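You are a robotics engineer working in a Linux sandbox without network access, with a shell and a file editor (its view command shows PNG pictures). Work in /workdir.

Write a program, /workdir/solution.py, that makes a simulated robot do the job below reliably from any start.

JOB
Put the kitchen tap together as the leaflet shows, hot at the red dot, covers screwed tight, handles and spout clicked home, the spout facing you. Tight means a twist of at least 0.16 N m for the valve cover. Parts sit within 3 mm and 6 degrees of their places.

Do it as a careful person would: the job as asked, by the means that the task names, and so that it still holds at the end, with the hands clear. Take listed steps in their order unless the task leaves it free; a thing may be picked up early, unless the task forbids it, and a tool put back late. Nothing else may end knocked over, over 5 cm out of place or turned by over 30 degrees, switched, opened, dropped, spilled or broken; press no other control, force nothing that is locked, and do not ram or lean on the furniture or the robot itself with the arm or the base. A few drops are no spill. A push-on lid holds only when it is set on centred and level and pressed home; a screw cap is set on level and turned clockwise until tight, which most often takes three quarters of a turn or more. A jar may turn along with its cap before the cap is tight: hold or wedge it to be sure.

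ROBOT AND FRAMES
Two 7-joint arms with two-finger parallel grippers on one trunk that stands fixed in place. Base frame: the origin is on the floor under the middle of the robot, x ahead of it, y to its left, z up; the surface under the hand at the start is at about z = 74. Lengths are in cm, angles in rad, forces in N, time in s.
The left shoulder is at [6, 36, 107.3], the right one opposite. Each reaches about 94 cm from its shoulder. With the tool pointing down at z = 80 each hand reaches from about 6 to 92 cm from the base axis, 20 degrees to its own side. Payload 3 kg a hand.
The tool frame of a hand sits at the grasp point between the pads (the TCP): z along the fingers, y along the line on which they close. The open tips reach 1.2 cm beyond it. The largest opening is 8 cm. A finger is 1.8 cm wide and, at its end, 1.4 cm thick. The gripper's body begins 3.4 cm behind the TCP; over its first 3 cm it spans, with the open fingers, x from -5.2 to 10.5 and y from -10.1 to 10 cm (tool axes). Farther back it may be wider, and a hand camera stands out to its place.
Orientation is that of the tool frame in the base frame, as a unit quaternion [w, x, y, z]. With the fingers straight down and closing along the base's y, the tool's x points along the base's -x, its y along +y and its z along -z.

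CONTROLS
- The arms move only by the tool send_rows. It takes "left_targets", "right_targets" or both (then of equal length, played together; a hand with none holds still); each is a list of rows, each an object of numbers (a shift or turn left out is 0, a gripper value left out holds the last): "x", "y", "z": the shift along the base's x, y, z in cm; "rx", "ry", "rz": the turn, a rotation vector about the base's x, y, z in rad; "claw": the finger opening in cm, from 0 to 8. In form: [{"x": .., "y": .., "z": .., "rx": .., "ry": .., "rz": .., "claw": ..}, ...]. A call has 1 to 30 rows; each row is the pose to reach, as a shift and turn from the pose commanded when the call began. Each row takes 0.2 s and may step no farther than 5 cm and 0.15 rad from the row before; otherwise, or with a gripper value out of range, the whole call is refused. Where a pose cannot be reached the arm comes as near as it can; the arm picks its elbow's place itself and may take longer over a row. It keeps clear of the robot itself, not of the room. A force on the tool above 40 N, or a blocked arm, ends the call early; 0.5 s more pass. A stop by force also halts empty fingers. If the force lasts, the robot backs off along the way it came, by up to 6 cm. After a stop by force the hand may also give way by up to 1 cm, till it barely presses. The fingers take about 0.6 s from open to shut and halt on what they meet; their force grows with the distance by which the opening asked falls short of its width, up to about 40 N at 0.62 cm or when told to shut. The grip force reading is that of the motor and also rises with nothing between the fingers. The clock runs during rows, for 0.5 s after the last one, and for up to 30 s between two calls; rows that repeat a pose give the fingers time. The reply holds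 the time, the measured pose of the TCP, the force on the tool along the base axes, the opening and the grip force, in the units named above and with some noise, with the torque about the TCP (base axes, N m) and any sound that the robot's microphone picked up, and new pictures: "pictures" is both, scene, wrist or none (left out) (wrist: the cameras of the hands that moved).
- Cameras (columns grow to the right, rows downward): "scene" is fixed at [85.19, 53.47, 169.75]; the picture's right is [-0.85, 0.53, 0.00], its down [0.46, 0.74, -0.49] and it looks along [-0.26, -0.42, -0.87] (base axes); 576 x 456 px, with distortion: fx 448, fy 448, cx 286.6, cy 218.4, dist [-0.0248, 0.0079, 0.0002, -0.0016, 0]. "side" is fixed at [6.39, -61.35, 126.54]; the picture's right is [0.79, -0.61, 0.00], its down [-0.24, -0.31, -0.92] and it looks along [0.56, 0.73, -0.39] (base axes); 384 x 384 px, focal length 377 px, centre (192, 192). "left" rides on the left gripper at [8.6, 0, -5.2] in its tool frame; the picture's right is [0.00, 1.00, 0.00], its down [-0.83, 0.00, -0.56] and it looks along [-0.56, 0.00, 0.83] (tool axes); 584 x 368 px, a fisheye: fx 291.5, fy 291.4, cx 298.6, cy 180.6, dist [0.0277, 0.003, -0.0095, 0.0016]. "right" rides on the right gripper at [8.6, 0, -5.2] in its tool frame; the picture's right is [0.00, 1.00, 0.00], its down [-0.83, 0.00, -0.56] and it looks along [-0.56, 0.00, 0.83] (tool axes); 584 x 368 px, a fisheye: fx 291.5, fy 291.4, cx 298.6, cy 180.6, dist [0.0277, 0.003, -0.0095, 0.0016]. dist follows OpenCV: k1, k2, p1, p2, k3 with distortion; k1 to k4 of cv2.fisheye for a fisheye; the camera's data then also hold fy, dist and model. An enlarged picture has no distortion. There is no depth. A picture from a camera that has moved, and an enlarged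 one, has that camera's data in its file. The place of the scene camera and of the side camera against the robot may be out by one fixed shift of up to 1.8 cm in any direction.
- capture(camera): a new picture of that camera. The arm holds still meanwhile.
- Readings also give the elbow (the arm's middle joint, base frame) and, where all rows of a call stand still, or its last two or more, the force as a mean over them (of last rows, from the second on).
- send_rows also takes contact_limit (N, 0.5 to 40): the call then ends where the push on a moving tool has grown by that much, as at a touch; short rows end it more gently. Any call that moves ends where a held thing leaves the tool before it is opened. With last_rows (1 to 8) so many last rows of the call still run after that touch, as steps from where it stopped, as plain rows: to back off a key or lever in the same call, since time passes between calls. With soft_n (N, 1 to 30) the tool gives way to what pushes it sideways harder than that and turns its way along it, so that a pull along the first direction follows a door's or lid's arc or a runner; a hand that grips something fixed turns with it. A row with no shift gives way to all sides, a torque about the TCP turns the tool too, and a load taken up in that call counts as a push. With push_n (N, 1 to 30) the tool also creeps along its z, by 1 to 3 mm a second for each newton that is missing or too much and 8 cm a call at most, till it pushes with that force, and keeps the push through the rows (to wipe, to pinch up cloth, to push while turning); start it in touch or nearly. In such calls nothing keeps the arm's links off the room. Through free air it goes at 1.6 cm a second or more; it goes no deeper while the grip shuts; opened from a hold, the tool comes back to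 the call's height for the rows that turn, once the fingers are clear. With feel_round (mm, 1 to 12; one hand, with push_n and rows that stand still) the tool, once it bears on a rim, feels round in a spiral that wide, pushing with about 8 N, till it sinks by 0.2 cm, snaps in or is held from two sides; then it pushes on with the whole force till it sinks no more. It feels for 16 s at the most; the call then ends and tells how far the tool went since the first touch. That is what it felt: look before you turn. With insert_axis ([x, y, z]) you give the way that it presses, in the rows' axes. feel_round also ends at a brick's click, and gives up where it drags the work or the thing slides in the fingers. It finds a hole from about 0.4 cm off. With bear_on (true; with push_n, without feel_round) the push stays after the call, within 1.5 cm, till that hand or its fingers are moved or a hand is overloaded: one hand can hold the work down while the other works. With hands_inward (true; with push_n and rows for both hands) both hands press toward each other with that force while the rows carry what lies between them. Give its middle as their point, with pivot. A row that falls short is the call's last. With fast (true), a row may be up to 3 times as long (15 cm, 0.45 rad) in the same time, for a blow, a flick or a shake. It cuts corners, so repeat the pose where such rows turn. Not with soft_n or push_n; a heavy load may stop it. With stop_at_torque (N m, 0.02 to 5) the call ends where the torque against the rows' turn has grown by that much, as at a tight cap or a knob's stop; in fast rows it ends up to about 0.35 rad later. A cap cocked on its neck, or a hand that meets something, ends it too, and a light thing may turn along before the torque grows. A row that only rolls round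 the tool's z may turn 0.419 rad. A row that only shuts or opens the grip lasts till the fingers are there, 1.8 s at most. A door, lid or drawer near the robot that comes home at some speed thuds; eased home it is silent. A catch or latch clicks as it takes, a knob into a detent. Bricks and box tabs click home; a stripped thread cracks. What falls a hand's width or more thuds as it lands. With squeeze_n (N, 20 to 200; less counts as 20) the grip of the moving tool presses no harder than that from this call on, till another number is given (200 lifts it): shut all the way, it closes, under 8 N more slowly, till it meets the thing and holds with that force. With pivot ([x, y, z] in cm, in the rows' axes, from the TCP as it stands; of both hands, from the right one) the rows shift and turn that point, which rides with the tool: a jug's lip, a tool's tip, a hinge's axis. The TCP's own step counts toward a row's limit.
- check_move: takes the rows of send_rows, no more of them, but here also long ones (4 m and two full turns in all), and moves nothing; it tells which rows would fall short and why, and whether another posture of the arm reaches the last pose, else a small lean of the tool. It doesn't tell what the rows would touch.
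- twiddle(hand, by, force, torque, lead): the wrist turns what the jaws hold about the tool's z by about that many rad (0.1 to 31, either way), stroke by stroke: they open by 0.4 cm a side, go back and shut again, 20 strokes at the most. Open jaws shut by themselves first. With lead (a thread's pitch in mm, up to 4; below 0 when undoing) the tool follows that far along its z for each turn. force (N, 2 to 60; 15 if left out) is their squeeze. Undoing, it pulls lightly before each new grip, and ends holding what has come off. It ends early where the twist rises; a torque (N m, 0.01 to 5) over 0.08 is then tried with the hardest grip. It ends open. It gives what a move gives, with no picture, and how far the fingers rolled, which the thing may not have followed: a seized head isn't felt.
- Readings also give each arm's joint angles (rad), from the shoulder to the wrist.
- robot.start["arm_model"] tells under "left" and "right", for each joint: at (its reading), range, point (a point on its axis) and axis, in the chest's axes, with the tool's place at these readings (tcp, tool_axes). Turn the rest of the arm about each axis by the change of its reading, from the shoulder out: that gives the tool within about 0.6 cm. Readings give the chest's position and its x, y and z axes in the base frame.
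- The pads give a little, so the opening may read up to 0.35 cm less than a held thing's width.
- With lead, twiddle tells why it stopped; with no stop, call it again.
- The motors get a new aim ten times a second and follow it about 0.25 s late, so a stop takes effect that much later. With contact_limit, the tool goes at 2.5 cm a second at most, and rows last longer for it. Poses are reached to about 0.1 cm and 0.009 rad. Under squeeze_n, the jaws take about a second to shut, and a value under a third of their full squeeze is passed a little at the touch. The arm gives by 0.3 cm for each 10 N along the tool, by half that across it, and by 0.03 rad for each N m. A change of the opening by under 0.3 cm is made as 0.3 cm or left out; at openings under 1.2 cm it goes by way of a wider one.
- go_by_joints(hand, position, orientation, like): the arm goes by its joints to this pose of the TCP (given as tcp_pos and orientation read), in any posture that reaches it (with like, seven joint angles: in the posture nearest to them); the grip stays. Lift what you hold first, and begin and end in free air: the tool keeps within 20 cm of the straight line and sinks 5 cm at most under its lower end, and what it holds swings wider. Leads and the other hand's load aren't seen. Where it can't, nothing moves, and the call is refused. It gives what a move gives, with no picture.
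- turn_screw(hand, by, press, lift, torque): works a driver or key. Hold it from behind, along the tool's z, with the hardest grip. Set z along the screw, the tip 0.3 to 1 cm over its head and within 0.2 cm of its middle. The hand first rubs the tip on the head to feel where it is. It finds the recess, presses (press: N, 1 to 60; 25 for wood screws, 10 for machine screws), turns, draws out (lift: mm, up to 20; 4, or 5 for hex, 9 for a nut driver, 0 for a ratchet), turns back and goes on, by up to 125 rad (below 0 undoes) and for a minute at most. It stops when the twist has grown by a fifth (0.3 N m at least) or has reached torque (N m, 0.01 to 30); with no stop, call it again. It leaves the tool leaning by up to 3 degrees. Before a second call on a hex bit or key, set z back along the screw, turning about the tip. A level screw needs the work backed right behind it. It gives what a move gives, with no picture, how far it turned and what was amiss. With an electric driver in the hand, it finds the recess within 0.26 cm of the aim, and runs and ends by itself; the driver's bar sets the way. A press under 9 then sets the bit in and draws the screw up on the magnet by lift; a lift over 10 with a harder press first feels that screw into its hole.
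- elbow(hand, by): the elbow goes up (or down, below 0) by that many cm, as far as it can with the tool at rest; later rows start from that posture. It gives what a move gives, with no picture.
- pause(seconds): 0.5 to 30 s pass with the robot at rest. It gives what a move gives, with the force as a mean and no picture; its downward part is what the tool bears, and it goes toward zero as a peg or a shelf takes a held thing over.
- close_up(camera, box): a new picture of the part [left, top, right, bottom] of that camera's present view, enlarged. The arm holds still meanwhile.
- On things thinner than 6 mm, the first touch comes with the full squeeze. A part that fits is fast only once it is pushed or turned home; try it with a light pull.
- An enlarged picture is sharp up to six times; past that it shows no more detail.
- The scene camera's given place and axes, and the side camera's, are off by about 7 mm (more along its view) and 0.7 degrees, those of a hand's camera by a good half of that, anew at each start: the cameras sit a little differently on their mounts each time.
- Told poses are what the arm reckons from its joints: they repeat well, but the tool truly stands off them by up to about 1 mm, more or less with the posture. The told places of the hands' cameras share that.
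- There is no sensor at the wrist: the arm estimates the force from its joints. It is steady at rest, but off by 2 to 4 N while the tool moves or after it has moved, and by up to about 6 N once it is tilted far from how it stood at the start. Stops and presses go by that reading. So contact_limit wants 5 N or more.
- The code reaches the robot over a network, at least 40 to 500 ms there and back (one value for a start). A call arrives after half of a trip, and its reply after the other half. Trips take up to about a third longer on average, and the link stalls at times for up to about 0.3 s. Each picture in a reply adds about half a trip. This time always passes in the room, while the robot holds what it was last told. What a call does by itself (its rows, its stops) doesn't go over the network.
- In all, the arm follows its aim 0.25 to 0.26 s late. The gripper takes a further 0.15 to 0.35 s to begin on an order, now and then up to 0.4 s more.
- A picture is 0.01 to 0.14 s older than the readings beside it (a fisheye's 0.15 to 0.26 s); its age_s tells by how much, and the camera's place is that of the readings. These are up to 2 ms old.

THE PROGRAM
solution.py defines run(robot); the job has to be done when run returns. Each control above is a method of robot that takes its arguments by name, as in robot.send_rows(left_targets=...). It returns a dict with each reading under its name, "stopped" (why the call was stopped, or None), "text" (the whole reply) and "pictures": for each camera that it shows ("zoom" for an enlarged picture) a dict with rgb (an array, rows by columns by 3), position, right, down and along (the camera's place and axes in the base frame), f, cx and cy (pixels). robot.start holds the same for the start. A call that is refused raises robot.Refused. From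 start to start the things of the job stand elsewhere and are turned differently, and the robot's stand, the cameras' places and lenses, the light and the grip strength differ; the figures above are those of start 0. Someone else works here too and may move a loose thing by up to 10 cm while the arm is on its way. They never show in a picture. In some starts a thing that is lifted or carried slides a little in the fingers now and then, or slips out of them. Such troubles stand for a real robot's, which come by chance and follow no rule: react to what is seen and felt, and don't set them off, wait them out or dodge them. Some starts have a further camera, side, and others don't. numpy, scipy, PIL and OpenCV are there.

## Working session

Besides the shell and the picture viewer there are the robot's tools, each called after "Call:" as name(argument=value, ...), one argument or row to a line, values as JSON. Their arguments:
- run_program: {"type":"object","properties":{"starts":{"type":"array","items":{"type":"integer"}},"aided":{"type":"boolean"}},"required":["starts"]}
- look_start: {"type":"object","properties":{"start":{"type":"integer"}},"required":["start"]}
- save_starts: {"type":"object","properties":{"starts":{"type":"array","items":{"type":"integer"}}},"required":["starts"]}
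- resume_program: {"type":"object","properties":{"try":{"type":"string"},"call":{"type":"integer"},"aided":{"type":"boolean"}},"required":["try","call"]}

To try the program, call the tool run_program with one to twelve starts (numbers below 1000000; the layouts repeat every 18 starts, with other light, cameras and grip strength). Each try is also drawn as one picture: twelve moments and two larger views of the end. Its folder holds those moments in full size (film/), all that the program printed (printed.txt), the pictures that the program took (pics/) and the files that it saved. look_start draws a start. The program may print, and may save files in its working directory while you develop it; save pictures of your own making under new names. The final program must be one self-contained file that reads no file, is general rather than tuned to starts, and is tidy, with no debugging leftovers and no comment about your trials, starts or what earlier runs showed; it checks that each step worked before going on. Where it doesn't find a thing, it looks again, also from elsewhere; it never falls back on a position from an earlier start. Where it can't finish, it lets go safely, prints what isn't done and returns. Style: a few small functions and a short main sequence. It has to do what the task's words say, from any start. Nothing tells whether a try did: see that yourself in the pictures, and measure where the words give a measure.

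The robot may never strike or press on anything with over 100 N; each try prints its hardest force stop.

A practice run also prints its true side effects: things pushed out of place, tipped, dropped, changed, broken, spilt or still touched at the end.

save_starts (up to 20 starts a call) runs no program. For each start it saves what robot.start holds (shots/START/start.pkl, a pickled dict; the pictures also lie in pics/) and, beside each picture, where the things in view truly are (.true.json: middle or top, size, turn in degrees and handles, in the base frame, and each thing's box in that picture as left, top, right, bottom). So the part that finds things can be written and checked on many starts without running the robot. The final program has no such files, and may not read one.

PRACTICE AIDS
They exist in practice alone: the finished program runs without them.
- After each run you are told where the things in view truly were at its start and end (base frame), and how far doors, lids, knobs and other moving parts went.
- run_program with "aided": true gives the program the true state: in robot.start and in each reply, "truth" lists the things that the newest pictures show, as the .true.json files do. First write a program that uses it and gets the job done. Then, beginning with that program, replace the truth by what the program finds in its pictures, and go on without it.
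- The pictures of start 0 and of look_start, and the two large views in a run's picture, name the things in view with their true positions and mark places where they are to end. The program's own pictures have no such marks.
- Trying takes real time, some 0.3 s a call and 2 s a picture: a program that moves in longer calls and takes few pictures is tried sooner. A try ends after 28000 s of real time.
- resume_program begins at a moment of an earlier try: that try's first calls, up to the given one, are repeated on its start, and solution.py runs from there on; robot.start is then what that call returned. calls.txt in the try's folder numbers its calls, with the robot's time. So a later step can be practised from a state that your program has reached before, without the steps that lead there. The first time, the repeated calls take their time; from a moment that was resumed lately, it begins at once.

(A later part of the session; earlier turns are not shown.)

```bash
cd /workdir/dev; cat src/40_arm.py src/50_bench.py
```

```text
# ---------------------------------------------------------------- the arms

DOWN = pose(turn=np.pi * Y)                                      # tool pointing down, camera toward the robot
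CAMERA = pose((8.6, 0, -5.2), -0.5966 * Y) @ spin(np.pi / 2)     # a hand's camera in its tool frame
BODY = [(-2.2, -10.1, -6, 2.2, 10.1, -3.4), (-3.3, -10.1, -10, 3.3, 10.1, -6),
        (-5.3, -1.8, -8.5, 11, 1.8, -4.5), (-4.8, -4.8, -29, 4.8, 4.8, -10)]
REACH, WRIST_TURN = 71.9, 2.86


def finger_boxes(opening):
    near = opening / 2
    sizes = ((near + 1.5, -0.6, 1.25), (near + 2.7, -3.4, -0.6))
    return [(-0.9, y0, z0, 0.9, y1, z1) for far, z0, z1 in sizes for y0, y1 in ((near, far), (-far, -near))]


def distance_to_boxes(points, boxes):
    boxes = np.array(boxes)
    outside = np.maximum(boxes[:, :3] - points[:, None], points[:, None] - boxes[:, 3:])
    return norm(np.maximum(outside, 0)).min(initial=9)


def lowest(T, boxes):
    """Height over the table of the lowest corner of some boxes that ride with the tool."""
    return T[2, 3] - TABLE + (np.reshape(boxes, (-1, 2, 3)) * T[2, :3]).min(1).sum(1).min()


def viewpoint(point, distance, heading, slant):
    """Tool pose from which its camera looks at a point, slanting from straight down toward a heading."""
    return pose(point) @ spin(heading) @ pose(turn=(0.5966 - slant) * Y) @ DOWN @ pose(-apply(CAMERA, distance * Z))


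def hover(T):
    """The pose, backed off from T, from which the hand's camera sees what lies at T."""
    return raised(T @ pose(-7 * Z), 2)


def rows_for(path, start):
    names = ("x", "y", "z", "rx", "ry", "rz")
    return [dict(zip(names, map(float, np.r_[T[:3, 3] - start[:3, 3], rotvec(T @ inv(start))]))) for T in path]


class Arm:
    """One arm with its gripper and camera. load is the part it holds, with its pose in the tool frame."""

    def __init__(self, robot, side):
        self.robot, self.side, self.sign = robot, side, 1 if side == "left" else -1
        self.shoulder = np.array([6, 36 * self.sign, 107.3])
        self.reply, self.lens = robot.start, robot.start["pictures"][side]
        self.mount, self.table_tint, self.load = np.eye(4), None, None
        self.gape, self.clicks = 8.0, 0

    def reading(self, name):
        return self.reply[f"{self.side}_{name}"]

    @property
    def pose(self):
        return pose(self.reading("tcp_pos"), Rotation.from_quat(np.roll(self.reading("orientation"), -1)).as_rotvec())

    def heading(self, point):
        return bearing(point - self.shoulder)

    def wrist(self, T):
        """The middle of the wrist, and the direction in which the forearm bulges there."""
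        behind, z = apply(T, -20.7 * Z), T[:3, 2]
        bulge = unit(cross(self.shoulder - behind + 30 * Z, z))
        return behind + 8.8 * cross(z, bulge), bulge

    def coordinates(self, T):
        """Position, tilt and turn of the tool; the turn is counted within the range of the last joint."""
        tilt = unit(cross(-Z, T[:3, 2])) * angle(-Z, T[:3, 2])
        middle = self.heading(apply(T, -20.7 * Z)) - 0.77 * self.sign
        return np.r_[T[:3, 3], tilt, middle + wrap(bearing((pose(turn=-tilt) @ T @ DOWN)[:, 0]) - middle)]

    def slack(self, T):
        """How far the arm is, at a pose, from full stretch (cm) and from the end of its last joint (rad)."""
        twist = self.coordinates(T)[6] - self.heading(apply(T, -20.7 * Z)) + 0.77 * self.sign
        return REACH - norm(self.wrist(T)[0] - self.shoulder), WRIST_TURN - abs(twist)

    def reaches(self, T):
        stretch, twist = self.slack(T)
        return stretch > 0.6 and twist > 0.15

    def clearance(self, T, cloud, opening, load=None):
        """Least distance from the hand, the forearm and the load to the obstacles; the fingers may near the table."""
        local, (wrist, bulge) = apply(inv(T), cloud), self.wrist(T)
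        near_body = local[(local[:, 2] < -0.2) & (np.abs(local[:, 0]) < 14.2) & (np.abs(local[:, 1]) < 13.3)]
        gaps = [distance_to_boxes(near_body, BODY), lowest(T, BODY),
                distance_to_boxes(local[norm(local) < 10.5], finger_boxes(opening))]
        forearm = wrist + 20 * unit(self.shoulder + 30 * Z - wrist)
        for end in (wrist, wrist + 8.5 * bulge):
            high = cloud[cloud[:, 2] > end[2] - 11]
            gaps += [end[2] - TABLE - 7, distance_to_segment(high, end, forearm).min(initial=20) - 7]
        if load:
            boxes = [np.r_[piece.min(0), piece.max(0)] for piece in load.kind.shape.pieces]
            local = apply(inv(load.pose), local)
            near = norm(local - load.kind.shape.middle) < load.kind.shape.radius + 4
            gaps += [distance_to_boxes(local[near], boxes), lowest(T @ load.pose, boxes)]
        return min(gaps)

    def route(self, stops, step=4.0, turn=0.13):
        """Poses in short steps through the stops, turning the way that the wrist can."""
        path, stops = [], [self.coordinates(T) for T in stops]
        for a, b in zip(stops, stops[1:]):
            n = np.ceil(max(norm(b[:3] - a[:3]) / step, np.hypot(norm(b[3:6] - a[3:6]), b[6] - a[6]) / turn))
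            path += [pose(c[:3], c[3:6]) @ spin(c[6]) @ DOWN for c in np.linspace(a, b, int(n) + 1)[1:]]
        return path

    def can_follow(self, stops):
        path = self.route([self.pose] + stops, step=30, turn=0.8)[:30]
        try:
            answer = self.robot.check_move(**{f"{self.side}_targets": rows_for(path, self.pose)})
        except self.robot.Refused:
            return True
        return f"{self.side} hand would fall short" not in answer

    def send(self, rows, **options):
        """Play rows; returns why the call was stopped, if it was."""
        self.reply = self.robot.send_rows(**{f"{self.side}_targets": rows}, **options)
        self.clicks += "snap" in self.reply["text"]
        if self.load and ("left the tool" in (self.reply["stopped"] or "") or self.reading("opening") < 0.4):
            name, self.load = self.load.kind.name, None
            raise Trouble(f"the {name} slipped out of the fingers")
        return self.reply["stopped"]

    def follow(self, path, **options):
        for i in range(0, len(path), 20):
            stopped = self.send(rows_for(path[i:i + 20], self.pose), **options)
            if stopped:
                return stopped
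        return None

    def move(self, *stops, step=4.0, **options):
        """Move through free air and come to rest."""
        stopped = self.follow(self.route([self.pose, *stops], step) + [stops[-1]] * 2, **options)
        if stopped or norm(self.pose[:3, 3] - stops[-1][:3, 3]) > 1:
            raise Trouble(f"the {self.side} arm {'met something' if stopped else 'fell short'}")

    def back_off(self):
        """Draw the hand up and back, as far as it will go."""
        self.follow(self.route([self.pose, raised(self.pose, 3), hover(self.pose)], step=1.5))

    def open(self, gape):
        self.gape, self.load = gape, None
        self.send([{"claw": float(gape)}])

    def shut(self):
        self.send([{"claw": 0.0}])

    def capture(self):
        return Picture(self.robot.capture(camera=self.side)["pictures"][self.side], self.mount)

    def look(self, point, radius):
        """An enlarged picture of a ball round a point."""
        view = Picture(self.lens)
        view.pose = self.pose @ CAMERA @ self.mount
        centre, half = view.project(point), max(radius * view.scale(point), 24)
        low, high = (np.clip(centre + d, 0, view.rgb.shape[1::-1]).astype(int) for d in (-half, half))
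        if (high - low).min() < 12:
            raise Trouble(f"the {self.side} camera cannot see the place")
        reply = self.robot.close_up(camera=self.side, box=[*map(int, low), *map(int, high)])
        return Picture(reply["pictures"]["zoom"], self.mount)


# ---------------------------------------------------------------- the bench: what is where

WORK_AREA = np.array([(28, -62), (100, 66)])
# For each round of looking: the points looked at (y for the left arm), distance, heading off the arm's own, slant.
ROUNDS = [[((58, 22), 46, 0, 0.45), ((78, 20), 42, 0, 0.3), ((94, 16), 46, 0.15, 0.6)],
          [((48, 12), 36, -0.9, 0.4), ((84, 4), 34, -0.7, 0.3), ((84, 38), 36, 0, 0.45), ((54, 44), 38, -0.6, 0.4)],
          [((42, 30), 40, -2.4, 0.4), ((68, 0), 32, -1.6, 0.45), ((76, 18), 34, -2.6, 0.2), ((70, 50), 38, 0.8, 0.4)]]


def in_work_area(points):
    return np.all((points[..., :2] > WORK_AREA[0]) & (points[..., :2] < WORK_AREA[1]), axis=-1)


def poses_on_table(xs, ys, yaws):
    return np.array([pose((x, y, TABLE), yaw * Z) for x, y, yaw in product(xs, ys, yaws)])


def landmarks(y):
    """The dot, the post's mouth and the middle socket's mouth, in the tap's frame."""
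    return np.array([(DOT_X, y, BOARD_TOP), (0, y, 10.6), (0, 0, 9.8)])


def sight_tap(picture, T, reach):
    """The pose near T at which the tap suits one picture, whatever the error in the camera's place."""
    along = picture.pose[:3, 2]
    T = search(picture, TAP, [pose(k * reach * along) @ T for k in np.linspace(-0.9, 0.9, 9)], reach, along, 0.12)[0]
    return refine([picture], TAP, T, (0.3, 0.3, 0.3, 0.01, 0.01, 0.02), reaches=(0.25, 0.12, 0.06, 0.04))[1]


class Bench:
    """The two arms and what they know of the table."""

    def __init__(self, robot):
        self.robot, self.arms = robot, [Arm(robot, "left"), Arm(robot, "right")]
        self.fixed, self.loose, self.fitted, self.post_y, self.tried = {}, [], {}, {}, []

    @property
    def tap(self):
        return self.fixed[TAP]

    def other(self, arm):
        return self.arms[arm is self.arms[0]]

    def seat(self, kind, place):
        return self.tap @ pose((0, self.post_y[place], kind.seat))

    def forget(self, part):
        self.loose = [other for other in self.loose if other is not part]

    def tries_at(self, T):
        return sum(np.allclose(T, other, atol=0.2) for other in self.tried)

    def obstacles(self, without=None, hand=None):
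        """Points on all that is known to be on the table, and on one hand."""
        parts = [part for part in [*self.loose, *self.fitted.values()] if part is not without]
        things = [*self.fixed.items(), *((part.kind.shape, part.pose) for part in parts)]
        clouds = [np.empty((0, 3))] + [apply(T, shape.cloud) for shape, T in things]
        if hand:
            clouds += [apply(hand.pose, block(box[:3], box[3:], 2.5)) for box in BODY + finger_boxes(8)]
            if hand.load:
                clouds.append(apply(hand.pose @ hand.load.pose, hand.load.kind.shape.cloud))
        return np.vstack(clouds)

    def travel(self, arm, goal):
        """Take an arm to a pose, no higher over the things than it needs to."""
        cloud = self.obstacles(hand=self.other(arm))

        def room(T):
            return arm.clearance(T, cloud, arm.reading("opening"), arm.load)

        if room(arm.pose) < 0.5:
            arm.back_off()
        needed = np.clip(min(room(arm.pose), room(goal)) - 0.2, 0.2, 2.0)
        for height in (TABLE, 88, 94, 98, 103, 109, 116):
            stops = [raised(T, max(0, height - T[2, 3])) for T in (arm.pose, goal)] + [goal]
            if all(room(T) > needed for T in arm.route([arm.pose] + stops, step=2.5, turn=0.2)):
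                return arm.move(*stops)
        raise Trouble(f"there is no free way for the {arm.side} arm")

    def park(self, arm):
        goal = pose((36, 56 * arm.sign, 108)) @ DOWN
        if norm(arm.pose[:3, 3] - goal[:3, 3]) > 2:
            self.travel(arm, goal)

    def can_follow(self, arm, stops):
        self.park(self.other(arm))
        return arm.can_follow(stops)

    def aim(self, arm, point, distance, heading, slant):
        """Turn an arm's camera on a point, as nearly from the given side and slant as there is room for."""
        cloud = self.obstacles(hand=self.other(arm))
        changes = sorted(product(np.arange(-6, 7) * 0.25, (0, 0.15, -0.15, 0.3, -0.3, 0.45), (0, 6, 12)),
                         key=lambda c: abs(c[0]) + 2 * abs(c[1]) + 0.1 * c[2])
        for turn, tilt, back in changes:
            T = viewpoint(point, distance + back, heading + turn, slant + tilt)
            if arm.reaches(T) and arm.clearance(T, cloud, arm.reading("opening")) > 3:
                return self.travel(arm, T)
        raise Trouble(f"the {arm.side} camera finds no place to look from")

    def stations(self, number):
        """Take the arms through a round of looking; yields the arm at each place."""
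        for arm in self.arms:
            self.park(self.other(arm))
            for (x, y), distance, turn, slant in ROUNDS[number % len(ROUNDS)]:
                point = np.array([x, y * arm.sign, TABLE])
                self.aim(arm, point, distance, arm.heading(point) + turn * arm.sign, slant)
                yield arm

    def measure(self):
        """Find the tap, the rack and the leaflet, and calibrate both cameras on the tap."""
        taken = []
        for number in range(len(ROUNDS)):
            for arm in self.stations(number):
                picture = arm.capture()
                if arm.table_tint is None:
                    arm.table_tint = np.median(picture.tint[:FINGER_ROW][in_work_area(picture.ground())[:FINGER_ROW]])
                taken.append((arm, picture, picture.things(arm.table_tint)))
            self.fixed = {}
            self.find_fixtures([view[1:] for view in taken])
            if TAP in self.fixed:
                break
        else:
            raise Trouble("the tap's body was not found")
        self.calibrate()
        for arm, picture, _ in taken:
            picture.pose = picture.told @ arm.mount
        self.find_fixtures([view[1:] for view in taken])

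    def find_fixtures(self, views):
        def look_for(shape, frame, size, xs, ys, enough):
            if shape in self.fixed:
                grid = self.fixed[shape][None]
            else:
                grid = poses_on_table(np.arange(*xs, 2), np.arange(*ys, 2), np.linspace(-0.6, 0.6, 7))
            score, T = place_outline(views, frame, size, grid)
            if score > enough:
                self.fixed[shape] = T

        if TAP not in self.fixed:
            look_for(TAP, pose(1.9 * Z), (6, 13.5), (45, 88), (-30, 36), 0.6)
        if TAP in self.fixed:
            look_for(RACK, pose(Z), (7.7, 3), (45, 92), (-50, 56), 0.6)
            look_for(LEAFLET, PAGE, (14.9, 21), (self.tap[0, 3] + 12, 108), (-30, 40), 0.3)

    def picture_tap(self, arm):
        """Enlarged pictures of both posts from several sides, each with the post's y."""
        taken = []
        for distance, turn, slant in ((38, 0, 0.4), (22, 1.2, 0.55), (20, 0, 0.6), (22, -1.2, 0.55), (28, -2.5, 0.3)):
            centre = apply(self.tap, 8 * Z)
            self.aim(arm, centre, distance, arm.heading(centre) + turn * arm.sign, slant)
            if not taken:
                picture, guesses = arm.look(centre, 15), [self.tap @ spin(a) for a in np.arange(-0.15, 0.16, 0.03)]
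                T = search(picture, TAP, guesses, 3, cell=0.25)[0]
                self.fixed[TAP] = refine([picture], TAP, T, ON_TABLE, reaches=(0.5, 0.25, 0.12))[1]
            taken += [(arm, arm.look(apply(self.tap, [-1, 0.8 * y, 8]), 6.5), y) for y in (POST_Y, -POST_Y)]
        return taken

    def calibrate(self):
        """Solve for the tap's pose and for how each camera sits on its hand; see which post is the hot one."""
        taken = []
        for arm in self.arms:
            self.park(self.other(arm))
            taken += self.picture_tap(arm)
        guess, x = self.tap, np.zeros(15)

        def misses(x):
            self.fixed[TAP] = guess @ pose((x[12], x[13], 0), x[14] * Z)
            for arm, (shift, turn) in zip(self.arms, x[:12].reshape(2, 2, 3)):
                arm.mount = pose(0.6 * shift, 0.01 * turn)
            rows = [0.3 * x[:12]]
            for (arm, picture, y), pixels in zip(taken, sightings):
                picture.pose, points = picture.told @ arm.mount, apply(self.tap, landmarks(y))
                rows.append((picture.project(points) - pixels).ravel() / picture.scale(points[1]) / 0.03)
            return np.concatenate(rows)

        for reach in (1.8, 0.4):
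            sightings = [picture.project(apply(sight_tap(picture, self.tap, reach), landmarks(y)))
                         for _, picture, y in taken]
            x = least_squares(misses, x, loss="soft_l1").x
            if np.median(np.abs(misses(x))) > 6:
                raise Trouble("the pictures of the tap do not agree with each other")
        red_side = np.sign(sum(y * (picture.colours(pixels)[0, 0] @ [1, 0, -1])
                               for (_, picture, y), pixels in zip(taken, sightings)))
        self.post_y = {"hot": POST_Y * red_side, "cold": -POST_Y * red_side, "middle": 0.0}

    def fixtures_in(self, picture, margin):
        things = [*self.fixed.items(), *((part.kind.shape, part.pose) for part in self.fitted.values())]
        return np.any([picture.mask(shape, T, margin) for shape, T in things], axis=0)

    def things_in(self, picture, arm):
        return picture.things(arm.table_tint) & ~self.fixtures_in(picture, 0.3)

    def scan(self, arm, near=None):
        """Bring the list of loose parts up to date with what an arm's camera shows (near a point, if one is given)."""
        picture = arm.capture()
        ground = picture.ground()
        in_view = in_work_area(ground) & (norm(ground - picture.eye) < 70)
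        in_view[FINGER_ROW:] = in_view[:2] = False
        clear = in_view & ~self.fixtures_in(picture, 0.5)
        things = picture.things(arm.table_tint) & clear
        for part in self.loose:
            place = picture.mask(part.kind.shape, part.pose)
            in_plain_view = (clear & place).sum() > 0.7 * place.sum() > 0 and unit(picture.eye - part.middle)[2] > 0.7
            if in_plain_view and (things & place).sum() < 0.15 * place.sum():
                self.forget(part)
            else:
                things &= ~picture.mask(part.kind.shape, part.pose, 0.8)
        count, labels = cv2.connectedComponents(cv2.dilate(things.astype(np.uint8), np.ones((5, 5), np.uint8)))
        for label in sorted(range(1, count), key=lambda label: -(labels == label).sum()):
            points = picture.meet(np.argwhere(things & (labels == label))[:, ::-1], (TABLE + 1.8) * Z)
            if len(points) and len(points) > picture.scale(points[0]) ** 2 and in_view[labels == label].mean() > 0.97:
                (x, y), radius = cv2.minEnclosingCircle(points[:, :2].astype(np.float32))
                centre = np.array([x, y, TABLE + 1.8])
                if radius < 14 and (near is None or norm(centre - near) < 14 + radius):
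                    part = self.identify(arm, centre, radius)
                    if part:
                        self.loose = [other for other in self.loose if not part.overlaps(other)] + [part]
                        things &= ~picture.mask(part.kind.shape, part.pose, 0.8)

    def identify(self, arm, centre, radius):
        """The part that a blob is, if any."""
        picture = arm.look(centre, max(radius + 3, 5.5))
        kinds, reach = ([SPOUT], 4) if radius > 6 else ([VALVE, COVER, HANDLE, BUSH], 2)
        score, part = recognise(picture, self.things_in(picture, arm), picture.project(centre), kinds, reach)
        return part if score > 0.55 else None

    def look_over(self, arm):
        """Scan the table under an arm's hand, from further sides while a part is not accounted for."""
        point = np.r_[arm.pose[:2, 3], TABLE]
        for turn in (0, 1.1, -1.1):
            self.aim(arm, point, 32, arm.heading(point) + turn * arm.sign, 0.3)
            self.scan(arm)
            if len(self.loose) + len(self.fitted) >= len(STEPS):
                break

    def survey(self, number=0):
        for arm in self.stations(number):
            self.scan(arm)
```

```bash
cd /workdir/dev; cat src/60_plan.py
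```

```text
# ---------------------------------------------------------------- choosing an arm and a grip

GAPE = 1.4  # how much wider than a part the jaws open round it
PITCHES = [pose(turn=a * Y) for a in turns(72)]


def in_tap(T):
    return T[2, 3] > TABLE + 6


def spans(part, spare):
    """Where the jaws may close on a part: frames with y along their line, each with a lead and the width there.

    The spare ones serve only to move it about on the table.
    """
    kind, lying = part.kind, np.sin(part.tilt) > 0.35 and part.kind is not HANDLE
    level = bearing(cross(Z, part.pose[:3, 2]) @ part.pose[:3, :3])
    for a in level + turns(2) if lying else kind.jaws + turns({VALVE: 12, SPOUT: 2}.get(kind, kind.alike)):
        corners = 0.4 if kind is VALVE and abs(np.sin(3 * a)) > 0.7 else 0
        for height, lead, width in [(kind.grip, kind.lead, kind.width + corners), *kind.spares * spare]:
            yield part.pose @ pose(height * Z, (a - np.pi / 2) * Z), lead, width
    if spare and lying and kind in (VALVE, COVER, BUSH):
        for a in bearing(part.pose[:3, 2]) + np.pi / 2 + turns(2):
            yield pose(part.middle, a * Z), 0.2, 2 * kind.shape.middle[2]


def grips(part, spare=False):
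    """Tool poses that hold a part and are otherwise clear of it and of the table, each with the part's width."""
    for (across, lead, width), pitch in product(spans(part, spare), PITCHES):
        T = across @ pitch @ DOWN @ pose(-lead * Z)
        if angle(T[:3, 2], -Z) < (1.1 if in_tap(part.pose) else 0.9):
            T = raised(T, max(0, 0.1 - lowest(T, finger_boxes(width + GAPE))))
            cloud = apply(inv(T), part.cloud)
            if distance_to_boxes(cloud, BODY) > 0.3 and distance_to_boxes(cloud, finger_boxes(width + 0.6)) > 0:
                yield T, width


def straddles(part):
    """Tool poses with a finger on the table on each side of a part, however it lies, each with its width there."""
    for yaw, shift, pitch in product(turns(24), (0, 0.7, -0.7, 1.4, -1.4), np.linspace(-0.8, 0.8, 9)):
        T = pose(part.middle, yaw * Z) @ pose(shift * X, pitch * Y) @ DOWN
        T = raised(T, 0.2 - lowest(T, finger_boxes(8)))
        cloud = apply(inv(T), part.cloud)
        between = cloud[np.abs(cloud[:, 0]) < 1.2, 1]
        if len(between) > 8 and np.ptp(between) + GAPE < 8 and distance_to_boxes(cloud, BODY) > 0.3:
            yield T @ pose((between.min() + between.max()) / 2 * Y), np.ptp(between)


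class Judge:
    """Rates tool poses among obstacles: 0 is ideal, infinity impossible."""

    def __init__(self, cloud):
        self.cloud, self.known = cloud, {}

    def __call__(self, arm, T, opening, short=0.0):
        key = (arm.side, (np.round(T, 2) + 0.0).tobytes(), opening, short)
            self.known[key] = self.rate(arm, T, opening, short)

    def rate(self, arm, T, opening, short):
        """The hand has to get from its hovering pose to within a height, short, of T."""
        if not (arm.reaches(T) and arm.reaches(hover(T)) and arm.reaches(raised(T, 4.5))):
            return np.inf
        room = np.inf
        for P in (raised(T, short), raised(T, 3), T @ pose(-3.5 * Z), hover(T)):
            room = min(room, arm.clearance(P, self.cloud, opening))
            if room < 0.25:
                return np.inf
        stretch, twist = arm.slack(T)
        others = self.cloud[norm(self.cloud - T[:3, 3]) > 3]
        hidden = distance_to_segment(others, T[:3, 3], (hover(T) @ CAMERA)[:3, 3]).min() < 1.5
        return (4 * angle(T[:3, 2], -Z) ** 2 + 0.15 * max(0, 5 - stretch) + max(0, 0.8 - twist) - 0.05 * twist
                + 2 * max(0, 1.3 - room) ** 2 + hidden)

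    def putting(self, arm, goal, load, width):
        """Rates bringing a held part to a goal; in the tap it may be let go before it is quite home."""
        T = goal @ inv(load.pose)
        if load.kind is not SPOUT and angle(T[:3, 2], -Z) > 1.08:
            return np.inf
        return self(arm, T, width + GAPE, 0.4 * load.kind.depth * in_tap(goal))


@dataclass
class Carry:
    """An arm takes a part, which is so wide there, with its tool at take, and brings it to goal."""
    cost: float
    arm: Arm
    part: Part
    take: np.ndarray
    width: float
    goal: np.ndarray


def carries(bench, judge, part, goals):
    """The ways of bringing a part to one of the goals, best first."""
    found = []
    for arm, (take, width) in product(bench.arms, grips(part, spare=not any(map(in_tap, goals)))):
        cost, load = judge(arm, take, width + GAPE), Part(part.kind, inv(take) @ part.pose)
        if cost < np.inf:
            cost += min(abs(width - part.kind.width), 1) + bench.tries_at(take)
            costs = [cost + judge.putting(arm, goal, load, width) for goal in goals]
            found += [Carry(costs[i], arm, part, take, width, goals[i]) for i in np.argsort(costs)[:2]]
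    return sorted((carry for carry in found if carry.cost < np.inf), key=lambda carry: carry.cost)


def first_possible(bench, options):
    """The first of some carries that the robot says it can follow."""
    for carry in options[:30]:
        put = carry.goal @ inv(carry.part.pose) @ carry.take
        if bench.can_follow(carry.arm, [hover(carry.take), carry.take, hover(carry.take), hover(put), put]):
            return carry
    return None


def free_places(bench, part, rests, height=0.0):
    """Poses for a part, with the given tilts and rolls, at the roomiest place that both arms reach."""
    cloud, shape = bench.obstacles(without=part)[:, :2], part.kind.shape
    spot = max(np.array(list(product(range(42, 61, 3), range(-30, 31, 3)))),
               key=lambda spot: min(norm(cloud - spot).min(), shape.radius + 14) - 0.1 * norm(spot - (51, 0)))
    poses = [T for rest in rests for T in part.kind.on_table(*rest)]
    return [pose(np.r_[spot - apply(T, shape.middle)[:2], height]) @ T for T in poses]


def present_rests(part):
    """The tilts and rolls in which a part would rest without being turned over."""
    tilt = min((tilt for tilt, _ in part.kind.rests), key=lambda tilt: abs(tilt - part.tilt))
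    return [rest for rest in part.kind.rests if rest[0] == tilt]


def alike(kind, poses):
    return [T @ spin(a) for T in poses for a in turns(kind.alike)]


def plan_carry(bench, part, seat):
    """The best carry of a part: to its seat, or else to a place on the table from which it gets there more easily."""
    kind, judge = part.kind, Judge(bench.obstacles(without=part))
    stages = [alike(kind, [seat])]
    if STANDING in kind.rests:
        stages.append(alike(kind, free_places(bench, part, [STANDING])))
    if part.tilt > 2.4:
        stages = [free_places(bench, part, [(1.66, kind.rests[1][1])], 0.6)]
    for goals in stages:
        carry = first_possible(bench, carries(bench, judge, part, goals))
        if carry:
            return carry
    places = free_places(bench, part, present_rests(part))
    handy = [T for T in places if any(carries(bench, judge, Part(kind, T), goals) for goals in stages)]
    return first_possible(bench, carries(bench, judge, part, alike(kind, handy) if part.tilt > 2.4 else handy))


def plan_nudge(bench, part):
    """An arm, a part that cannot be picked as it lies, and a tool pose and width at which to squeeze it."""
    judge = Judge(bench.obstacles(without=part))
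    options = [(judge(arm, T, width + GAPE) + 0.3 * width + norm(T[:2, 3] - part.middle[:2]) + 2 * bench.tries_at(T),
                arm, T, width) for arm, (T, width) in product(bench.arms, straddles(part))]
    for cost, arm, T, width in sorted(options, key=lambda option: option[0])[:30]:
        if cost < np.inf and bench.can_follow(arm, [hover(T), T]):
            return arm, part, T, width
    return None


def plan_clearing(bench, part):
    """A carry that takes a neighbour out of the way of a part."""
    for other in sorted(bench.loose, key=lambda other: norm(other.cloud - part.middle).min()):
        if other is not part and norm(other.cloud - part.middle).min() < 13:
            judge, places = Judge(bench.obstacles(without=other)), free_places(bench, other, present_rests(other))
            carry = first_possible(bench, carries(bench, judge, other, places))
            if carry:
                return carry
    return None


def plan_return(bench, arm):
    """Where to put a held part back on the table: the usual way up if the hand can do that, or else as it is held."""
    part, judge, up = arm.load, Judge(bench.obstacles()), -arm.load.pose[2, :3]

    def cost(goal):
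        return judge.putting(arm, goal, part, arm.gape - GAPE)

    for rest in (part.kind.rests[0], (angle(up, Z), np.arctan2(up[0], up[1]))):
        goal = min(alike(part.kind, free_places(bench, part, [rest])), key=cost)
        if cost(goal) < np.inf:
            return goal
    raise Trouble(f"there is no place to put the {part.kind.name} down")


def plan_touch(bench, part, poses, opening):
    """The best arm, and the best of some tool poses, for working on a part in the tap."""
    judge = Judge(bench.obstacles(without=part))
    options = [(arm, T) for arm in bench.arms for T in poses if judge(arm, T, opening) < np.inf]
    options.sort(key=lambda item: judge(*item, opening) + 0.01 * norm(item[0].pose - item[1]).sum())
    for arm, T in options[:30]:
        if bench.can_follow(arm, [hover(T), T]):
            return arm, T
    raise Trouble(f"no hand gets at the {part.kind.name}")
```

```bash
cd /workdir/dev; cat src/70_steps.py
```

```text
# ---------------------------------------------------------------- taking a part

def find(bench, kind, place):
    """The loose part for a place: the one of its colour, or most to its side. Looks round again if none is known."""
    colour = place if kind.marks else ""
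    for number in range(1, len(ROUNDS) + 3):
        parts = [part for part in bench.loose if part.kind is kind and part.colour in (colour, "")]
        if parts:
            return max(parts, key=lambda part: (part.colour == colour, part.middle[1] * bench.post_y[place]))
        bench.survey(number)
    raise Missing(f"the {kind.name} is nowhere to be seen")


def check_place(bench, arm, part):
    """Look at a loose part and correct its pose."""
    kind, before = part.kind, part.pose
    picture = arm.look(part.middle, kind.shape.radius + 1.5)
    against_fixtures = picture.mask(kind.shape, before) & bench.fixtures_in(picture, 0.3)
    score, part.pose = settle(picture, bench.things_in(picture, arm) | against_fixtures, kind, before, 1.0)
    if score < 0.35 or part not in bench.loose:
        bench.forget(part)
        raise Trouble(f"the {kind.name} is not where it was")
    if angle(part.pose[:3, 2], before[:3, 2]) > 1:
        raise Trouble(f"the {kind.name} lies the other way round")
    if kind.alike > 6 and np.sin(part.tilt) < 0.1:
        part.pose[:3, :3] = before[:3, :3]


def close_on(bench, arm, part, take, width):
    """Shut the jaws on a part on the table, looking at it on the way down."""
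    grip = inv(part.pose) @ take
    bench.tried.append(take)
    bench.park(bench.other(arm))
    arm.open(width + GAPE)
    bench.travel(arm, hover(take))
    bench.scan(arm, near=part.middle)
    for distance in (4.5, 0):
        check_place(bench, arm, part)
        if arm.clearance(part.pose @ grip, bench.obstacles(without=part), arm.gape) < 0.1:
            raise Trouble(f"something is in the way of the {part.kind.name}")
        arm.move(part.pose @ grip @ pose(-distance * Z), step=0.5, contact_limit=9)
    arm.shut()
    bench.forget(part)


def pick(bench, carry):
    """Take a part up from the table."""
    arm, part, centred = carry.arm, carry.part, inv(carry.take) @ carry.part.pose
    close_on(bench, arm, part, carry.take, carry.width)
    if not -0.55 < arm.reading("opening") - carry.width < 0.9:
        raise Trouble(f"the jaws did not close on the {part.kind.name}")
    arm.load = Part(part.kind, inv(arm.pose) @ part.pose, part.colour)
    arm.load.pose[1, 3] = centred[1, 3]
    arm.back_off()


def nudge(bench, arm, part, take, width):
    """Squeeze a part that lies awkwardly, which turns it along the jaws, and slide it out into the open."""
    close_on(bench, arm, part, take, width)
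    cloud, start = bench.obstacles(), arm.pose

    def room(T):
        way = [start + share * (T - start) for share in (0.25, 0.5, 0.75, 1)]
        gaps = [arm.clearance(P, cloud, width + GAPE) for P in way]
        return (arm.reaches(T) and min(gaps) > 0.2) * norm(cloud - T[:3, 3]).min()

    goal = max([start] + [pose(apply(spin(a), 4 * X)) @ start for a in turns(12)], key=room)
    arm.move(goal, step=0.5, contact_limit=9)
    let_go(arm)
    bench.look_over(arm)


def check_load(arm):
    """Look at the part in the jaws and correct its pose there if it has slid; returns whether it was made out."""
    part, tool, kind = arm.load, arm.pose, arm.load.kind
    picture, held = arm.look(apply(tool, part.middle), kind.shape.radius + 1), tool @ part.pose
    y = arm.reading("opening") / 2 + 0.85
    shape = kind.shape.behind([Rod(*apply(inv(part.pose), [(0, y, -4), (0, y, 1.2)]), 0.9, **PLAIN) for y in (y, -y)])
    score, T = refine([picture], shape, held, (0.02, 0.02, 0.2, 0, 0, 0.03), tool)
    rolls = (0, np.pi / 6) if kind is VALVE else (0,)
    guesses = [tool @ pose(turn=a * Y) @ part.pose @ spin(roll) for a in np.arange(-0.6, 0.61, 0.06) for roll in rolls]
    guess = search(picture, shape, guesses, 0.9, unit(tool[:3, 3] - picture.eye))[0]
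    slid_score, slid = refine([picture], shape, guess, (0.2, 0.05, 0.2, 0.01, 0.1, 0.03), tool)
    if slid_score > score + 0.1:
        score, T = slid_score, slid
    if score < 0.45 * kind.clarity:
        return False
    part.pose, part.colour = inv(tool) @ T, part.colour or colour_of(picture, kind, T)
    return True


# ---------------------------------------------------------------- putting it in, or down

def push(arm, T, beyond, limit):
    """Go straight down through a pose until the push reaches a limit; returns the height left over that pose."""
    way = arm.pose[2, 3] - T[2, 3] + beyond
    start = pose(np.r_[T[:2, 3] - arm.pose[:2, 3], 0]) @ arm.pose
    path = [raised(start, -step) for step in np.linspace(0, way, min(30, int(abs(way) / 0.1) + 2))]
    stopped = arm.send(rows_for(path, arm.pose), contact_limit=limit)
    left = arm.pose[2, 3] - T[2, 3]
    if not stopped and left + beyond > 0.25:
        arm.send([{"z": float(left + beyond)}])
    return left


def let_go(arm):
    """Open the jaws and back off from the part."""
    arm.open(max(arm.gape, arm.reading("opening") + 1))
    arm.move(arm.pose @ pose(-4 * Z), hover(arm.pose), step=1.5)


def set_down(bench, arm, goal):
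    """Put the held part on the table, and see how it comes to rest."""
    part = arm.load
    bench.travel(arm, hover(goal @ inv(part.pose)))
    if part.kind is not SPOUT:
        check_load(arm)
    T = goal @ inv(part.pose)
    arm.move(raised(T, 2), step=0.5, contact_limit=9)
    push(arm, T, 0.2, 6)
    let_go(arm)
    bench.look_over(arm)


def socket_shift(bench, pictures, kind, place):
    """How far the socket for a part shows from where the tap's pose puts it."""
    shape, height = {VALVE: (POST, 0), COVER: (VALVE_HEAD, VALVE.seat), HANDLE: (STEM, VALVE.seat),
                     BUSH: (SOCKET, 0), SPOUT: (FLANGE, BUSH.seat)}[kind]
    T = bench.fitted[VALVE, place].pose if kind is COVER else bench.tap @ pose((0, bench.post_y[place], height))
    guesses = [pose((x, y, 0)) @ T for x, y in product(np.linspace(-0.4, 0.4, 9), repeat=2)]
    guess = max(guesses, key=lambda T: sum(agreement(picture, shape, T, 0.06)[0] for picture in pictures))
    score, seen = refine(pictures, shape, guess, (0.1, 0.1, 0, 0, 0, 0.05))
    return pose(seen[:3, 3] - T[:3, 3]) if score > 0.45 else np.eye(4)


def sight_spout(bench, arm, goal):
    """See the held spout with the other hand's camera, from two sides; returns the pictures that show the bush."""
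    other, part, tool = bench.other(arm), arm.load, arm.pose
    point, close, wide = apply(goal, 6 * Z), [], []
    for turn in (0.3, -0.7):
        bench.aim(other, point, 30, other.heading(point) + turn * other.sign, 0.9)
        close.append(other.look(point, 5))
        wide.append(other.look(apply(tool, part.middle), 14))
    guesses = [tool @ pose(turn=pitch * Y) @ part.pose @ pose(slide * Z, roll * Z)
               for pitch, slide, roll in product(np.arange(-0.4, 0.41, 0.04), (-0.6, 0, 0.6), (-0.12, 0, 0.12))]
    guesses.sort(key=lambda T: -sum(agreement(picture, SPOUT.shape, T, 0.2, 0.4)[0] for picture in wide))
    fits = [refine(wide, SPOUT.shape, T, [0.3] * 3 + [0.05] * 3, reaches=(reach, 0.4, 0.25, 0.25, 0.12, 0.08))
            for T, reach in product(guesses[:4], (0.8, 0.4))]
    score, T = refine(close, SPIGOT, max(fits, key=lambda fit: fit[0])[1], (0.1, 0.1, 0.1, 0, 0, 0))
    if score < 0.4:
        raise Trouble("the spout does not sit well in the jaws")
    part.pose = inv(tool) @ T
    return close


def line_up(bench, arm, goal, place):
    """Bring the held part over its socket; returns the tool pose at which it will be home."""
    part, kind = arm.load, arm.load.kind
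    if kind is SPOUT:
        bench.travel(arm, raised(goal @ inv(part.pose), kind.depth + 3))
        pictures = sight_spout(bench, arm, goal)
    else:
        bench.travel(arm, hover(goal @ inv(part.pose)))
        pictures = [arm.look(apply(goal, (kind.depth - 1) * Z), 4)]
        if not check_load(arm) or part.colour not in (place, ""):
            raise Trouble(f"the {kind.name} in the jaws is not as it should be")
    if Judge(bench.obstacles()).putting(arm, raised(goal, 0.2), part, arm.reading("opening") - 1) == np.inf:
        raise Trouble(f"the {kind.name} has slid too far in the jaws")
    home = socket_shift(bench, pictures, kind, place) @ goal @ inv(part.pose)
    arm.move(raised(home, kind.depth + 2), step=1)
    arm.move(raised(home, kind.depth + 0.8), step=0.5, contact_limit=9)
    return home


def insert(bench, arm, goal, place):
    """Lower the held part into its socket, feeling for it if need be, and let go."""
    kind, arm.clicks = arm.load.kind, 0
    for attempt in range(3):
        home = line_up(bench, arm, goal, place)
        part = bench.fitted[kind, place] = Part(kind, goal)
        left = push(arm, home, 0.4, 8)
        if left > kind.depth - 0.45:
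            arm.send([{}] * 2, push_n=12, feel_round=2 + attempt, insert_axis=[0, 0, -1])
            left = arm.pose[2, 3] - home[2, 3]
        if left < kind.depth - 0.45:
            if kind.clicks and not arm.clicks:
                push(arm, raised(arm.pose, -left), 1.8, 30)
            part.fast = arm.clicks > 0 or kind is VALVE
            return let_go(arm)
        del bench.fitted[kind, place]
        arm.move(raised(arm.pose, 2), step=1)
    raise Trouble(f"the {kind.name} does not go into its place")


def fetch(bench, kind, place):
    """Bring a part from the table into its place, by way of other places on the table if need be."""
    for _ in range(6):
        part = find(bench, kind, place)
        carry = plan_carry(bench, part, bench.seat(kind, place))
        squeeze = None if carry else plan_nudge(bench, part)
        if squeeze:
            nudge(bench, *squeeze)
            continue
        carry = carry or plan_clearing(bench, part)
        if not carry:
            bench.forget(part)
            break
        pick(bench, carry)
        if in_tap(carry.goal):
            return insert(bench, carry.arm, carry.goal, place)
        set_down(bench, carry.arm, carry.goal)
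    raise Trouble(f"no way is found to bring the {kind.name} to its place")


# ---------------------------------------------------------------- making it fast

def inspect(bench, part):
    """The pose in which a camera sees a part in the tap, or None if it does not show from any of three sides."""
    kind, shape = part.kind, {VALVE: VALVE_HEAD, BUSH: FLANGE}.get(part.kind, part.kind.shape)
    point, cell = apply(part.pose, shape.middle + Z), max(0.08, 0.012 * shape.radius)
    yaws = np.arange(-0.52, 0.53, 2 * cell / shape.radius) if kind.alike <= 6 else [0]
    guesses = [raised(part.pose, z) @ spin(a) for z, a in product(np.arange(0, kind.depth + 0.3, 1.5 * cell), yaws)]
    arm = min(bench.arms, key=lambda arm: norm(arm.pose[:3, 3] - point))
    bench.park(bench.other(arm))
    for turn in (0, 0.8, -0.8):
        bench.aim(arm, point, 16 + 1.4 * shape.radius, arm.heading(point) + turn * arm.sign, 0.7)
        picture = arm.look(point, shape.radius + 2)
        score, T = max((refine([picture], shape, T, (0.02, 0.02, 0.2, 0, 0, 0.05))
                        for T in search(picture, shape, guesses, 0, cell=cell)[:5]), key=lambda fit: fit[0])
        if score > 0.6 * kind.clarity:
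            return T
    return None


def approach(bench, part, poses, opening, height):
    """Bring a hand to a height over the best of some poses at a part in the tap; returns the arm and that pose."""
    arm, T = plan_touch(bench, part, poses, opening)
    arm.open(opening)
    bench.travel(arm, hover(T))
    arm.move(T @ pose(-height * Z), step=0.5, contact_limit=9)
    arm.clicks = 0
    return arm, T


def from_above(part, height):
    return [pose(apply(part.pose, height * Z), a * Z) @ DOWN for a in turns(36)]


def screw_tight(bench, part):
    """Turn a cover until the twist shows that it is tight."""
    arm, _ = approach(bench, part, from_above(part, 2.45), COVER.width + GAPE, 0)
    for _ in range(3):
        arm.reply = arm.robot.twiddle(hand=arm.side, by=31, force=20, torque=0.35, lead=1.5)
        part.fast = "torque" in (arm.reply["stopped"] or "")
        if part.fast:
            break
    arm.open(COVER.width + GAPE)
    arm.back_off()


def press_home(bench, part):
    """Press on top of a part with the finger tips."""
    top, opening = {VALVE: (3.13, 1.3), HANDLE: (3.2, 0), BUSH: (2.9, 1.5)}[part.kind]
    arm, T = approach(bench, part, from_above(part, top + 1.22), opening, part.kind.depth + 0.5)
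    push(arm, T, 0, 7)
    push(arm, T, 1.8, 30)
    part.fast = part.fast or arm.clicks > 0 or not part.kind.clicks
    arm.back_off()


def reseat(bench, kind, place, seen):
    """Draw a part that sits wrongly straight out of the tap, and put it in again."""
    poses = [T for T, _ in grips(Part(kind, seen))]
    arm, T = approach(bench, bench.fitted[kind, place], poses, kind.width + GAPE, 0)
    arm.shut()
    arm.move(raised(arm.pose, kind.depth + 1.5), step=0.15)
    if arm.reading("opening") < kind.width - 0.55:
        raise Trouble(f"the {kind.name} does not come out")
    arm.load = Part(kind, inv(T) @ seen)
    insert(bench, arm, bench.fitted.pop((kind, place)).pose, place)


def make_fast(bench, kind, place):
    """Screw or press a part home, until it is seen to be there."""
    for _ in range(4):
        part = bench.fitted[kind, place]
        seen = inspect(bench, part)
        if seen is None:
            del bench.fitted[kind, place]
            raise Trouble(f"the {kind.name} is not in its place")
        home = part.fast and abs(seen[2, 3] - part.pose[2, 3]) < 0.25
        askew = kind.clicks and abs(rotvec(seen @ inv(part.pose))[2]) > 0.08
        if home and not askew:
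            part.pose[:3, :3] = seen[:3, :3]
            return
        if askew or kind is SPOUT:
            reseat(bench, kind, place, seen)
        elif kind is COVER:
            screw_tight(bench, part)
        else:
            press_home(bench, part)
    raise Missing(f"the {kind.name} does not go home")


# ---------------------------------------------------------------- the job

def recover(bench):
    """Put down what is still held, get the hands clear and look at the place again."""
    for arm in bench.arms:
        if arm.load:
            held = Part(arm.load.kind, arm.pose @ arm.load.pose)
            bench.fitted = {key: part for key, part in bench.fitted.items()
                            if part.kind is not held.kind or norm(part.middle[:2] - held.middle[:2]) > 2 or part.fast}
            arm.back_off()
            set_down(bench, arm, plan_return(bench, arm))
        elif arm.pose[2, 3] < TABLE + 30 and bench.post_y:
            arm.open(arm.gape)
            arm.back_off()
            bench.look_over(arm)


def install(bench, kind, place):
    """One step of the leaflet."""
    if (kind, place) not in bench.fitted:
        fetch(bench, kind, place)
    make_fast(bench, kind, place)


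def persist(bench, step, *arguments):
    """Do a step, and try it again after a mishap."""
    for attempt in range(8):
        try:
            if attempt:
                recover(bench)
            return step(bench, *arguments)
        except (Trouble, bench.robot.Refused) as trouble:
            print(f"Trying again: {trouble}.")
    raise Missing("a step failed again and again")


def withdraw(bench):
    """Leave nothing in the hands, and take them clear."""
    if any(arm.load for arm in bench.arms):
        recover(bench)
    for arm in bench.arms:
        bench.park(arm)


def run(robot):
    bench, to_do = Bench(robot), list(STEPS)
    try:
        persist(bench, Bench.measure)
        persist(bench, Bench.survey)
        while to_do:
            persist(bench, install, *to_do[0])
            to_do.pop(0)
        print("The tap is together.")
    except Missing as reason:
        print(f"Stopped: {reason}. Not done:", ", ".join(f"{place} {kind.name}" for kind, place in to_do))
    try:
        persist(bench, withdraw)
    except Missing:
        print("The hands could not be taken clear.")
```

```bash
cd /workdir/dev; cat dbg.py m_resume.py v.py ok.py lg.py ed.py build.py
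```

```text
import pickle as _pk, time as _time, sys as _sys
np.set_printoptions(precision=2, suppress=True, linewidth=170)
KINDS=(VALVE,COVER,HANDLE,BUSH,SPOUT)
_N=[0];_TRUTH=[None];_T0=[0]
def _xyz(T): return np.round(np.r_[T[:3,3],np.degrees(angle(T[:3,2],Z)),np.degrees(bearing(T[:3,0]))],2)
def _save(name,obj):
    _N[0]+=1;_pk.dump(obj,open(f'{_N[0]:03d}_{name}.pkl','wb'))
def _pic(p): return dict(rgb=p.rgb,fisheye=p.fisheye,focal=p.focal,centre=p.centre,dist=p.dist,told=p.told,pose=p.pose)
def _name(shape):
    for k in KINDS:
        if k.shape.cloud is shape.cloud: return k.name
    return [k for k,v in globals().items() if v is shape][0]
def _state(b): return dict(fixed={_name(k):v for k,v in b.fixed.items()},loose=[(p.kind.name,p.pose,p.colour) for p in b.loose],fitted=[(k[0].name,k[1],p.pose) for k,p in b.fitted.items()],post_y=b.post_y,mounts=[a.mount for a in b.arms],tints=[a.table_tint for a in b.arms])
def _truth_of(name,near):
    c=[t for t in _TRUTH[0] or [] if name in t['name'].split()[-1]]
    return min(c,key=lambda t:norm(np.array(t['centre'])-near)) if c else None
def _wrap(name,post,pre=lambda *a:None):
    f=globals()[name]
    def g(*a,**k):
        t=_time.process_time();pre(*a);r=f(*a,**k);post(r,round(_time.process_time()-t,1),*a);return r
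    globals()[name]=g
def _p_rec(r,t,picture,things,pixel,kinds,reach):
    s,p=r;print('   recognise',_N[0]+1,round(s,2),p.kind.name,p.colour,_xyz(p.pose),'cpu',t)
    _save('rec',dict(pic=_pic(picture),things=things,pixel=pixel,reach=reach,kind=p.kind.name,pose=p.pose,score=s))
_wrap('recognise',_p_rec)
_wrap('place_outline',lambda r,t,*a: print('   outline',a[2],round(r[0],2),_xyz(r[1])))
_refine=refine
def refine(pictures,shape,T,spread,*a,**k):
    s,U=_refine(pictures,shape,T,spread,*a,**k)
    who=_sys._getframe(1).f_code.co_name
    if who=='settle': who=_sys._getframe(2).f_code.co_name
    if who not in ('recognise','sight_tap'):
        _save('fit',dict(pics=[_pic(p) for p in pictures],kind=_name(shape),pose=U,guess=T,score=s,spread=spread,who=who))
        print('   fit',_N[0],who,_name(shape),round(s,2),_xyz(U))
    return s,U
def _p_plan(r,t,b,part,*a):
    c=lambda T:np.round(r.arm.coordinates(T)[[0,1,2,3,4,6]],1)
    print('PLAN',_T0[0],part.kind.name,part.colour,_xyz(part.pose)[:4].round(1),r and (r.arm.side,round(r.width,1),c(r.take),c(r.goal@inv(r.part.pose)@r.take),round(np.degrees(angle(r.goal[:3,2],Z)))),'cpu',t)
    _save('plan' if r else 'noplan',dict(_state(b),part=(part.kind.name,part.pose),args=a))
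_wrap('plan_nudge',lambda r,t,*a: print('NUDGE',r and (r[0].side,r[0].coordinates(r[2]).round(1),round(r[3],1))));_wrap('plan_carry',_p_plan);_wrap('plan_clearing',_p_plan)
_wrap('plan_touch',lambda r,t,*a: print('  touch',_sys._getframe(3).f_code.co_name,r[0].side,np.round(r[0].coordinates(r[1]),1)))
_B=[0]
def _p_load(r,t,arm,ok=None):
    L=arm.load;D=L.pose@inv(_B[0]);t=_truth_of(L.kind.name,apply(arm.pose,L.middle));d=L.middle-apply(_B[0],L.kind.shape.middle)
    big=norm(d)>.12 or norm(rotvec(D))>.04 or r is False
    tr=t and (apply(inv(arm.pose),t['centre'])-L.middle,t['tilt'],round(np.degrees(angle((arm.pose@L.pose)[:3,2],Z))))
    print('  LOAD' if big or tr and (norm(tr[0])>.2 or abs(tr[1]-tr[2])>2) else '   load',r is not False,arm.reading('opening'),d,rotvec(D),'true-fit',tr)
_wrap('check_load',_p_load,lambda arm:_B.__setitem__(0,arm.load.pose.copy()))
_wrap('sight_spout',lambda r,t,b,arm,g:_p_load(True,t,arm),lambda b,arm,g:_B.__setitem__(0,arm.load.pose.copy()))
_wrap('socket_shift',lambda r,t,*a: print('  shift',r[:3,3]))
_wrap('inspect',lambda r,t,b,p: print('  seen',p.kind.name,p.fast,None if r is None else (round(float(r[2,3]-p.pose[2,3]),2),round(np.degrees(rotvec(r@inv(p.pose))[2])))))
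_wrap('push',lambda r,t,arm,T,beyond,limit: print('  push',limit,'left',round(r,2),'off',arm.pose[:2,3]-T[:2,3],'F',arm.reading('ft_force'),bool(arm.reply['stopped'])))
class _Spy:
    def __init__(s,r): s._r=r;s.n=0
    def __getattr__(s,name):
        f=getattr(s._r,name)
        if not callable(f) or name=='Refused': return f
        def g(**k):
            s.n+=1;r=f(**k);_TRUTH[0]=r.get('truth') or _TRUTH[0];_T0[0]=f"#{s.n}"
            odd=[l[:70] for l in r['text'].split('\n') if l.startswith('heard') or (name=='twiddle' or 'feel_round' in k) and not l.startswith(('left_','right_','chest','time_s','stop','strokes')) and 'joints allow' not in l]
            if r.get('stopped') and 'changed by as much as was asked' not in r['stopped']: odd.append('STOP '+r['stopped'].split('): ')[-1][:60])
            if name=='check_move': odd=[f'{a}: {b}'[:140] for a,b in r.items() if 'fall short' in a]
            if odd: print('  #',s.n,name[:7],r.get('time_s'),*odd)
            return r
        return g
def _log():
    import builtins
    log=open('log.txt','w');real=builtins.print
    def tee(*a,**k):
        real(*a,file=log,flush=True)
        if str(a[0]).startswith(('Trying','Stopped','The ')): real(*a)
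    globals()['print']=tee
_run=run
def run(robot):
    _log();_run(_Spy(robot));print('cpu',round(_time.process_time()))
_survey=Bench.survey
def survey(b,number=0):
    print('SURVEY',number);_survey(b,number);_save('state',_state(b))
    print('  loose',[(p.kind.name,p.colour,*np.round(p.middle[:2],1).tolist()) for p in b.loose])
Bench.survey=survey
# practice only: go on from a saved state of the bench
_STATE='/workdir/runs/026_start51/063_plan.pkl';_FORGET=False
def _run(robot):
    d=_pk.load(open(_STATE,'rb'));KD={k.name:k for k in KINDS}
    robot._r.start['pictures']={s:robot.capture(camera=s)['pictures'][s] for s in ('left','right')}
    b=Bench(robot);b.fixed={globals()[k]:v for k,v in d['fixed'].items()};b.post_y=d['post_y']
    b.loose=[Part(KD[k],T,c) for k,T,c in d['loose'] if not(_FORGET and np.allclose(T,d['part'][1]))]
    b.fitted={(KD[k],pl):Part(KD[k],T,fast=True) for k,pl,T in d['fitted']}
    for a,m,t in zip(b.arms,d['mounts'],d['tints']): a.mount,a.table_tint=m,t
    recover(b)
    try:
        for step in [s for s in STEPS if s not in b.fitted][:_STEPS]: persist(b,install,*step)
    except Missing as m: print('Stopped',m)
    print('The steps are done.')
_STEPS=3
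from tools import *
import os
run=glob.glob(f'/workdir/runs/{sys.argv[1]}')[0];cols=int(sys.argv[2]);scale=float(sys.argv[3]);ims=[]
for n in sys.argv[4:]:
    for f in sorted(glob.glob(f'{run}/{int(n):03d}_*.pkl' if n.isdigit() else f'{run}/*_{n}.pkl')):
        d=load(f)
        for p in d.get('pics') or [d['pic']]:
            ims.append(sq(overlay(p,[(SH[d['kind']],d['pose'])] if d.get('kind') else [],text=f"{os.path.basename(f)[:-4]} {d.get('kind')} {d.get('score',0):.2f}")))
mont(ims,cols,'/workdir/dev/a.png',scale)
import sys,re,glob
# quick tally from logs
for d in sorted(glob.glob(f'/workdir/runs/{sys.argv[1]}')):
    t=open(d+'/log.txt').read()
    print(d[14:],'OK' if 'The tap is together' in t else 'FAIL',[m for m in re.findall(r'Trying again: the (.*)\.',t)])
import sys,glob,re
for d in sorted(glob.glob(f'/workdir/runs/{sys.argv[1]}')):
    print('==',d[14:]);last=None;n=0
    for l in open(d+'/log.txt'):
        if len(sys.argv)>2:
            if not re.search(sys.argv[2],l): continue
        elif re.match(r'   (fit|recognise|outline|load)|  (shift|loose)',l): continue
        l=re.sub(r'\s+',' ',l.replace('array(','').replace('])',']').replace('the commanded pose is now the measured one',''))
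        if l!=last: print(l[:230])
        last=l;n+=1
        if n>110: print('...');break
def sub(f,a,b):
    import glob
    p=glob.glob(f'/workdir/dev/src/{f}*.py')[0]
    s=open(p).read();assert s.count(a)==1,(f,a,s.count(a));open(p,'w').write(s.replace(a,b))
def between(f,a,b,new):
    import glob
    p=glob.glob(f'/workdir/dev/src/{f}*.py')[0]
    s=open(p).read();assert s.count(a)==1,(f,a,s.count(a));i=s.index(a);j=s.index(b,i) if b else len(s)
    open(p,'w').write(s[:i]+new+s[j:])
import sys,glob
src=''.join(open(f).read() for f in sorted(glob.glob('/workdir/dev/src/*.py')))
src=src.rstrip()+'\n'
for extra in sys.argv[1:]: src+='\n\n'+open('/workdir/dev/'+extra).read()
open('/workdir/solution.py','w').write(src)
compile(src,'s','exec')
```

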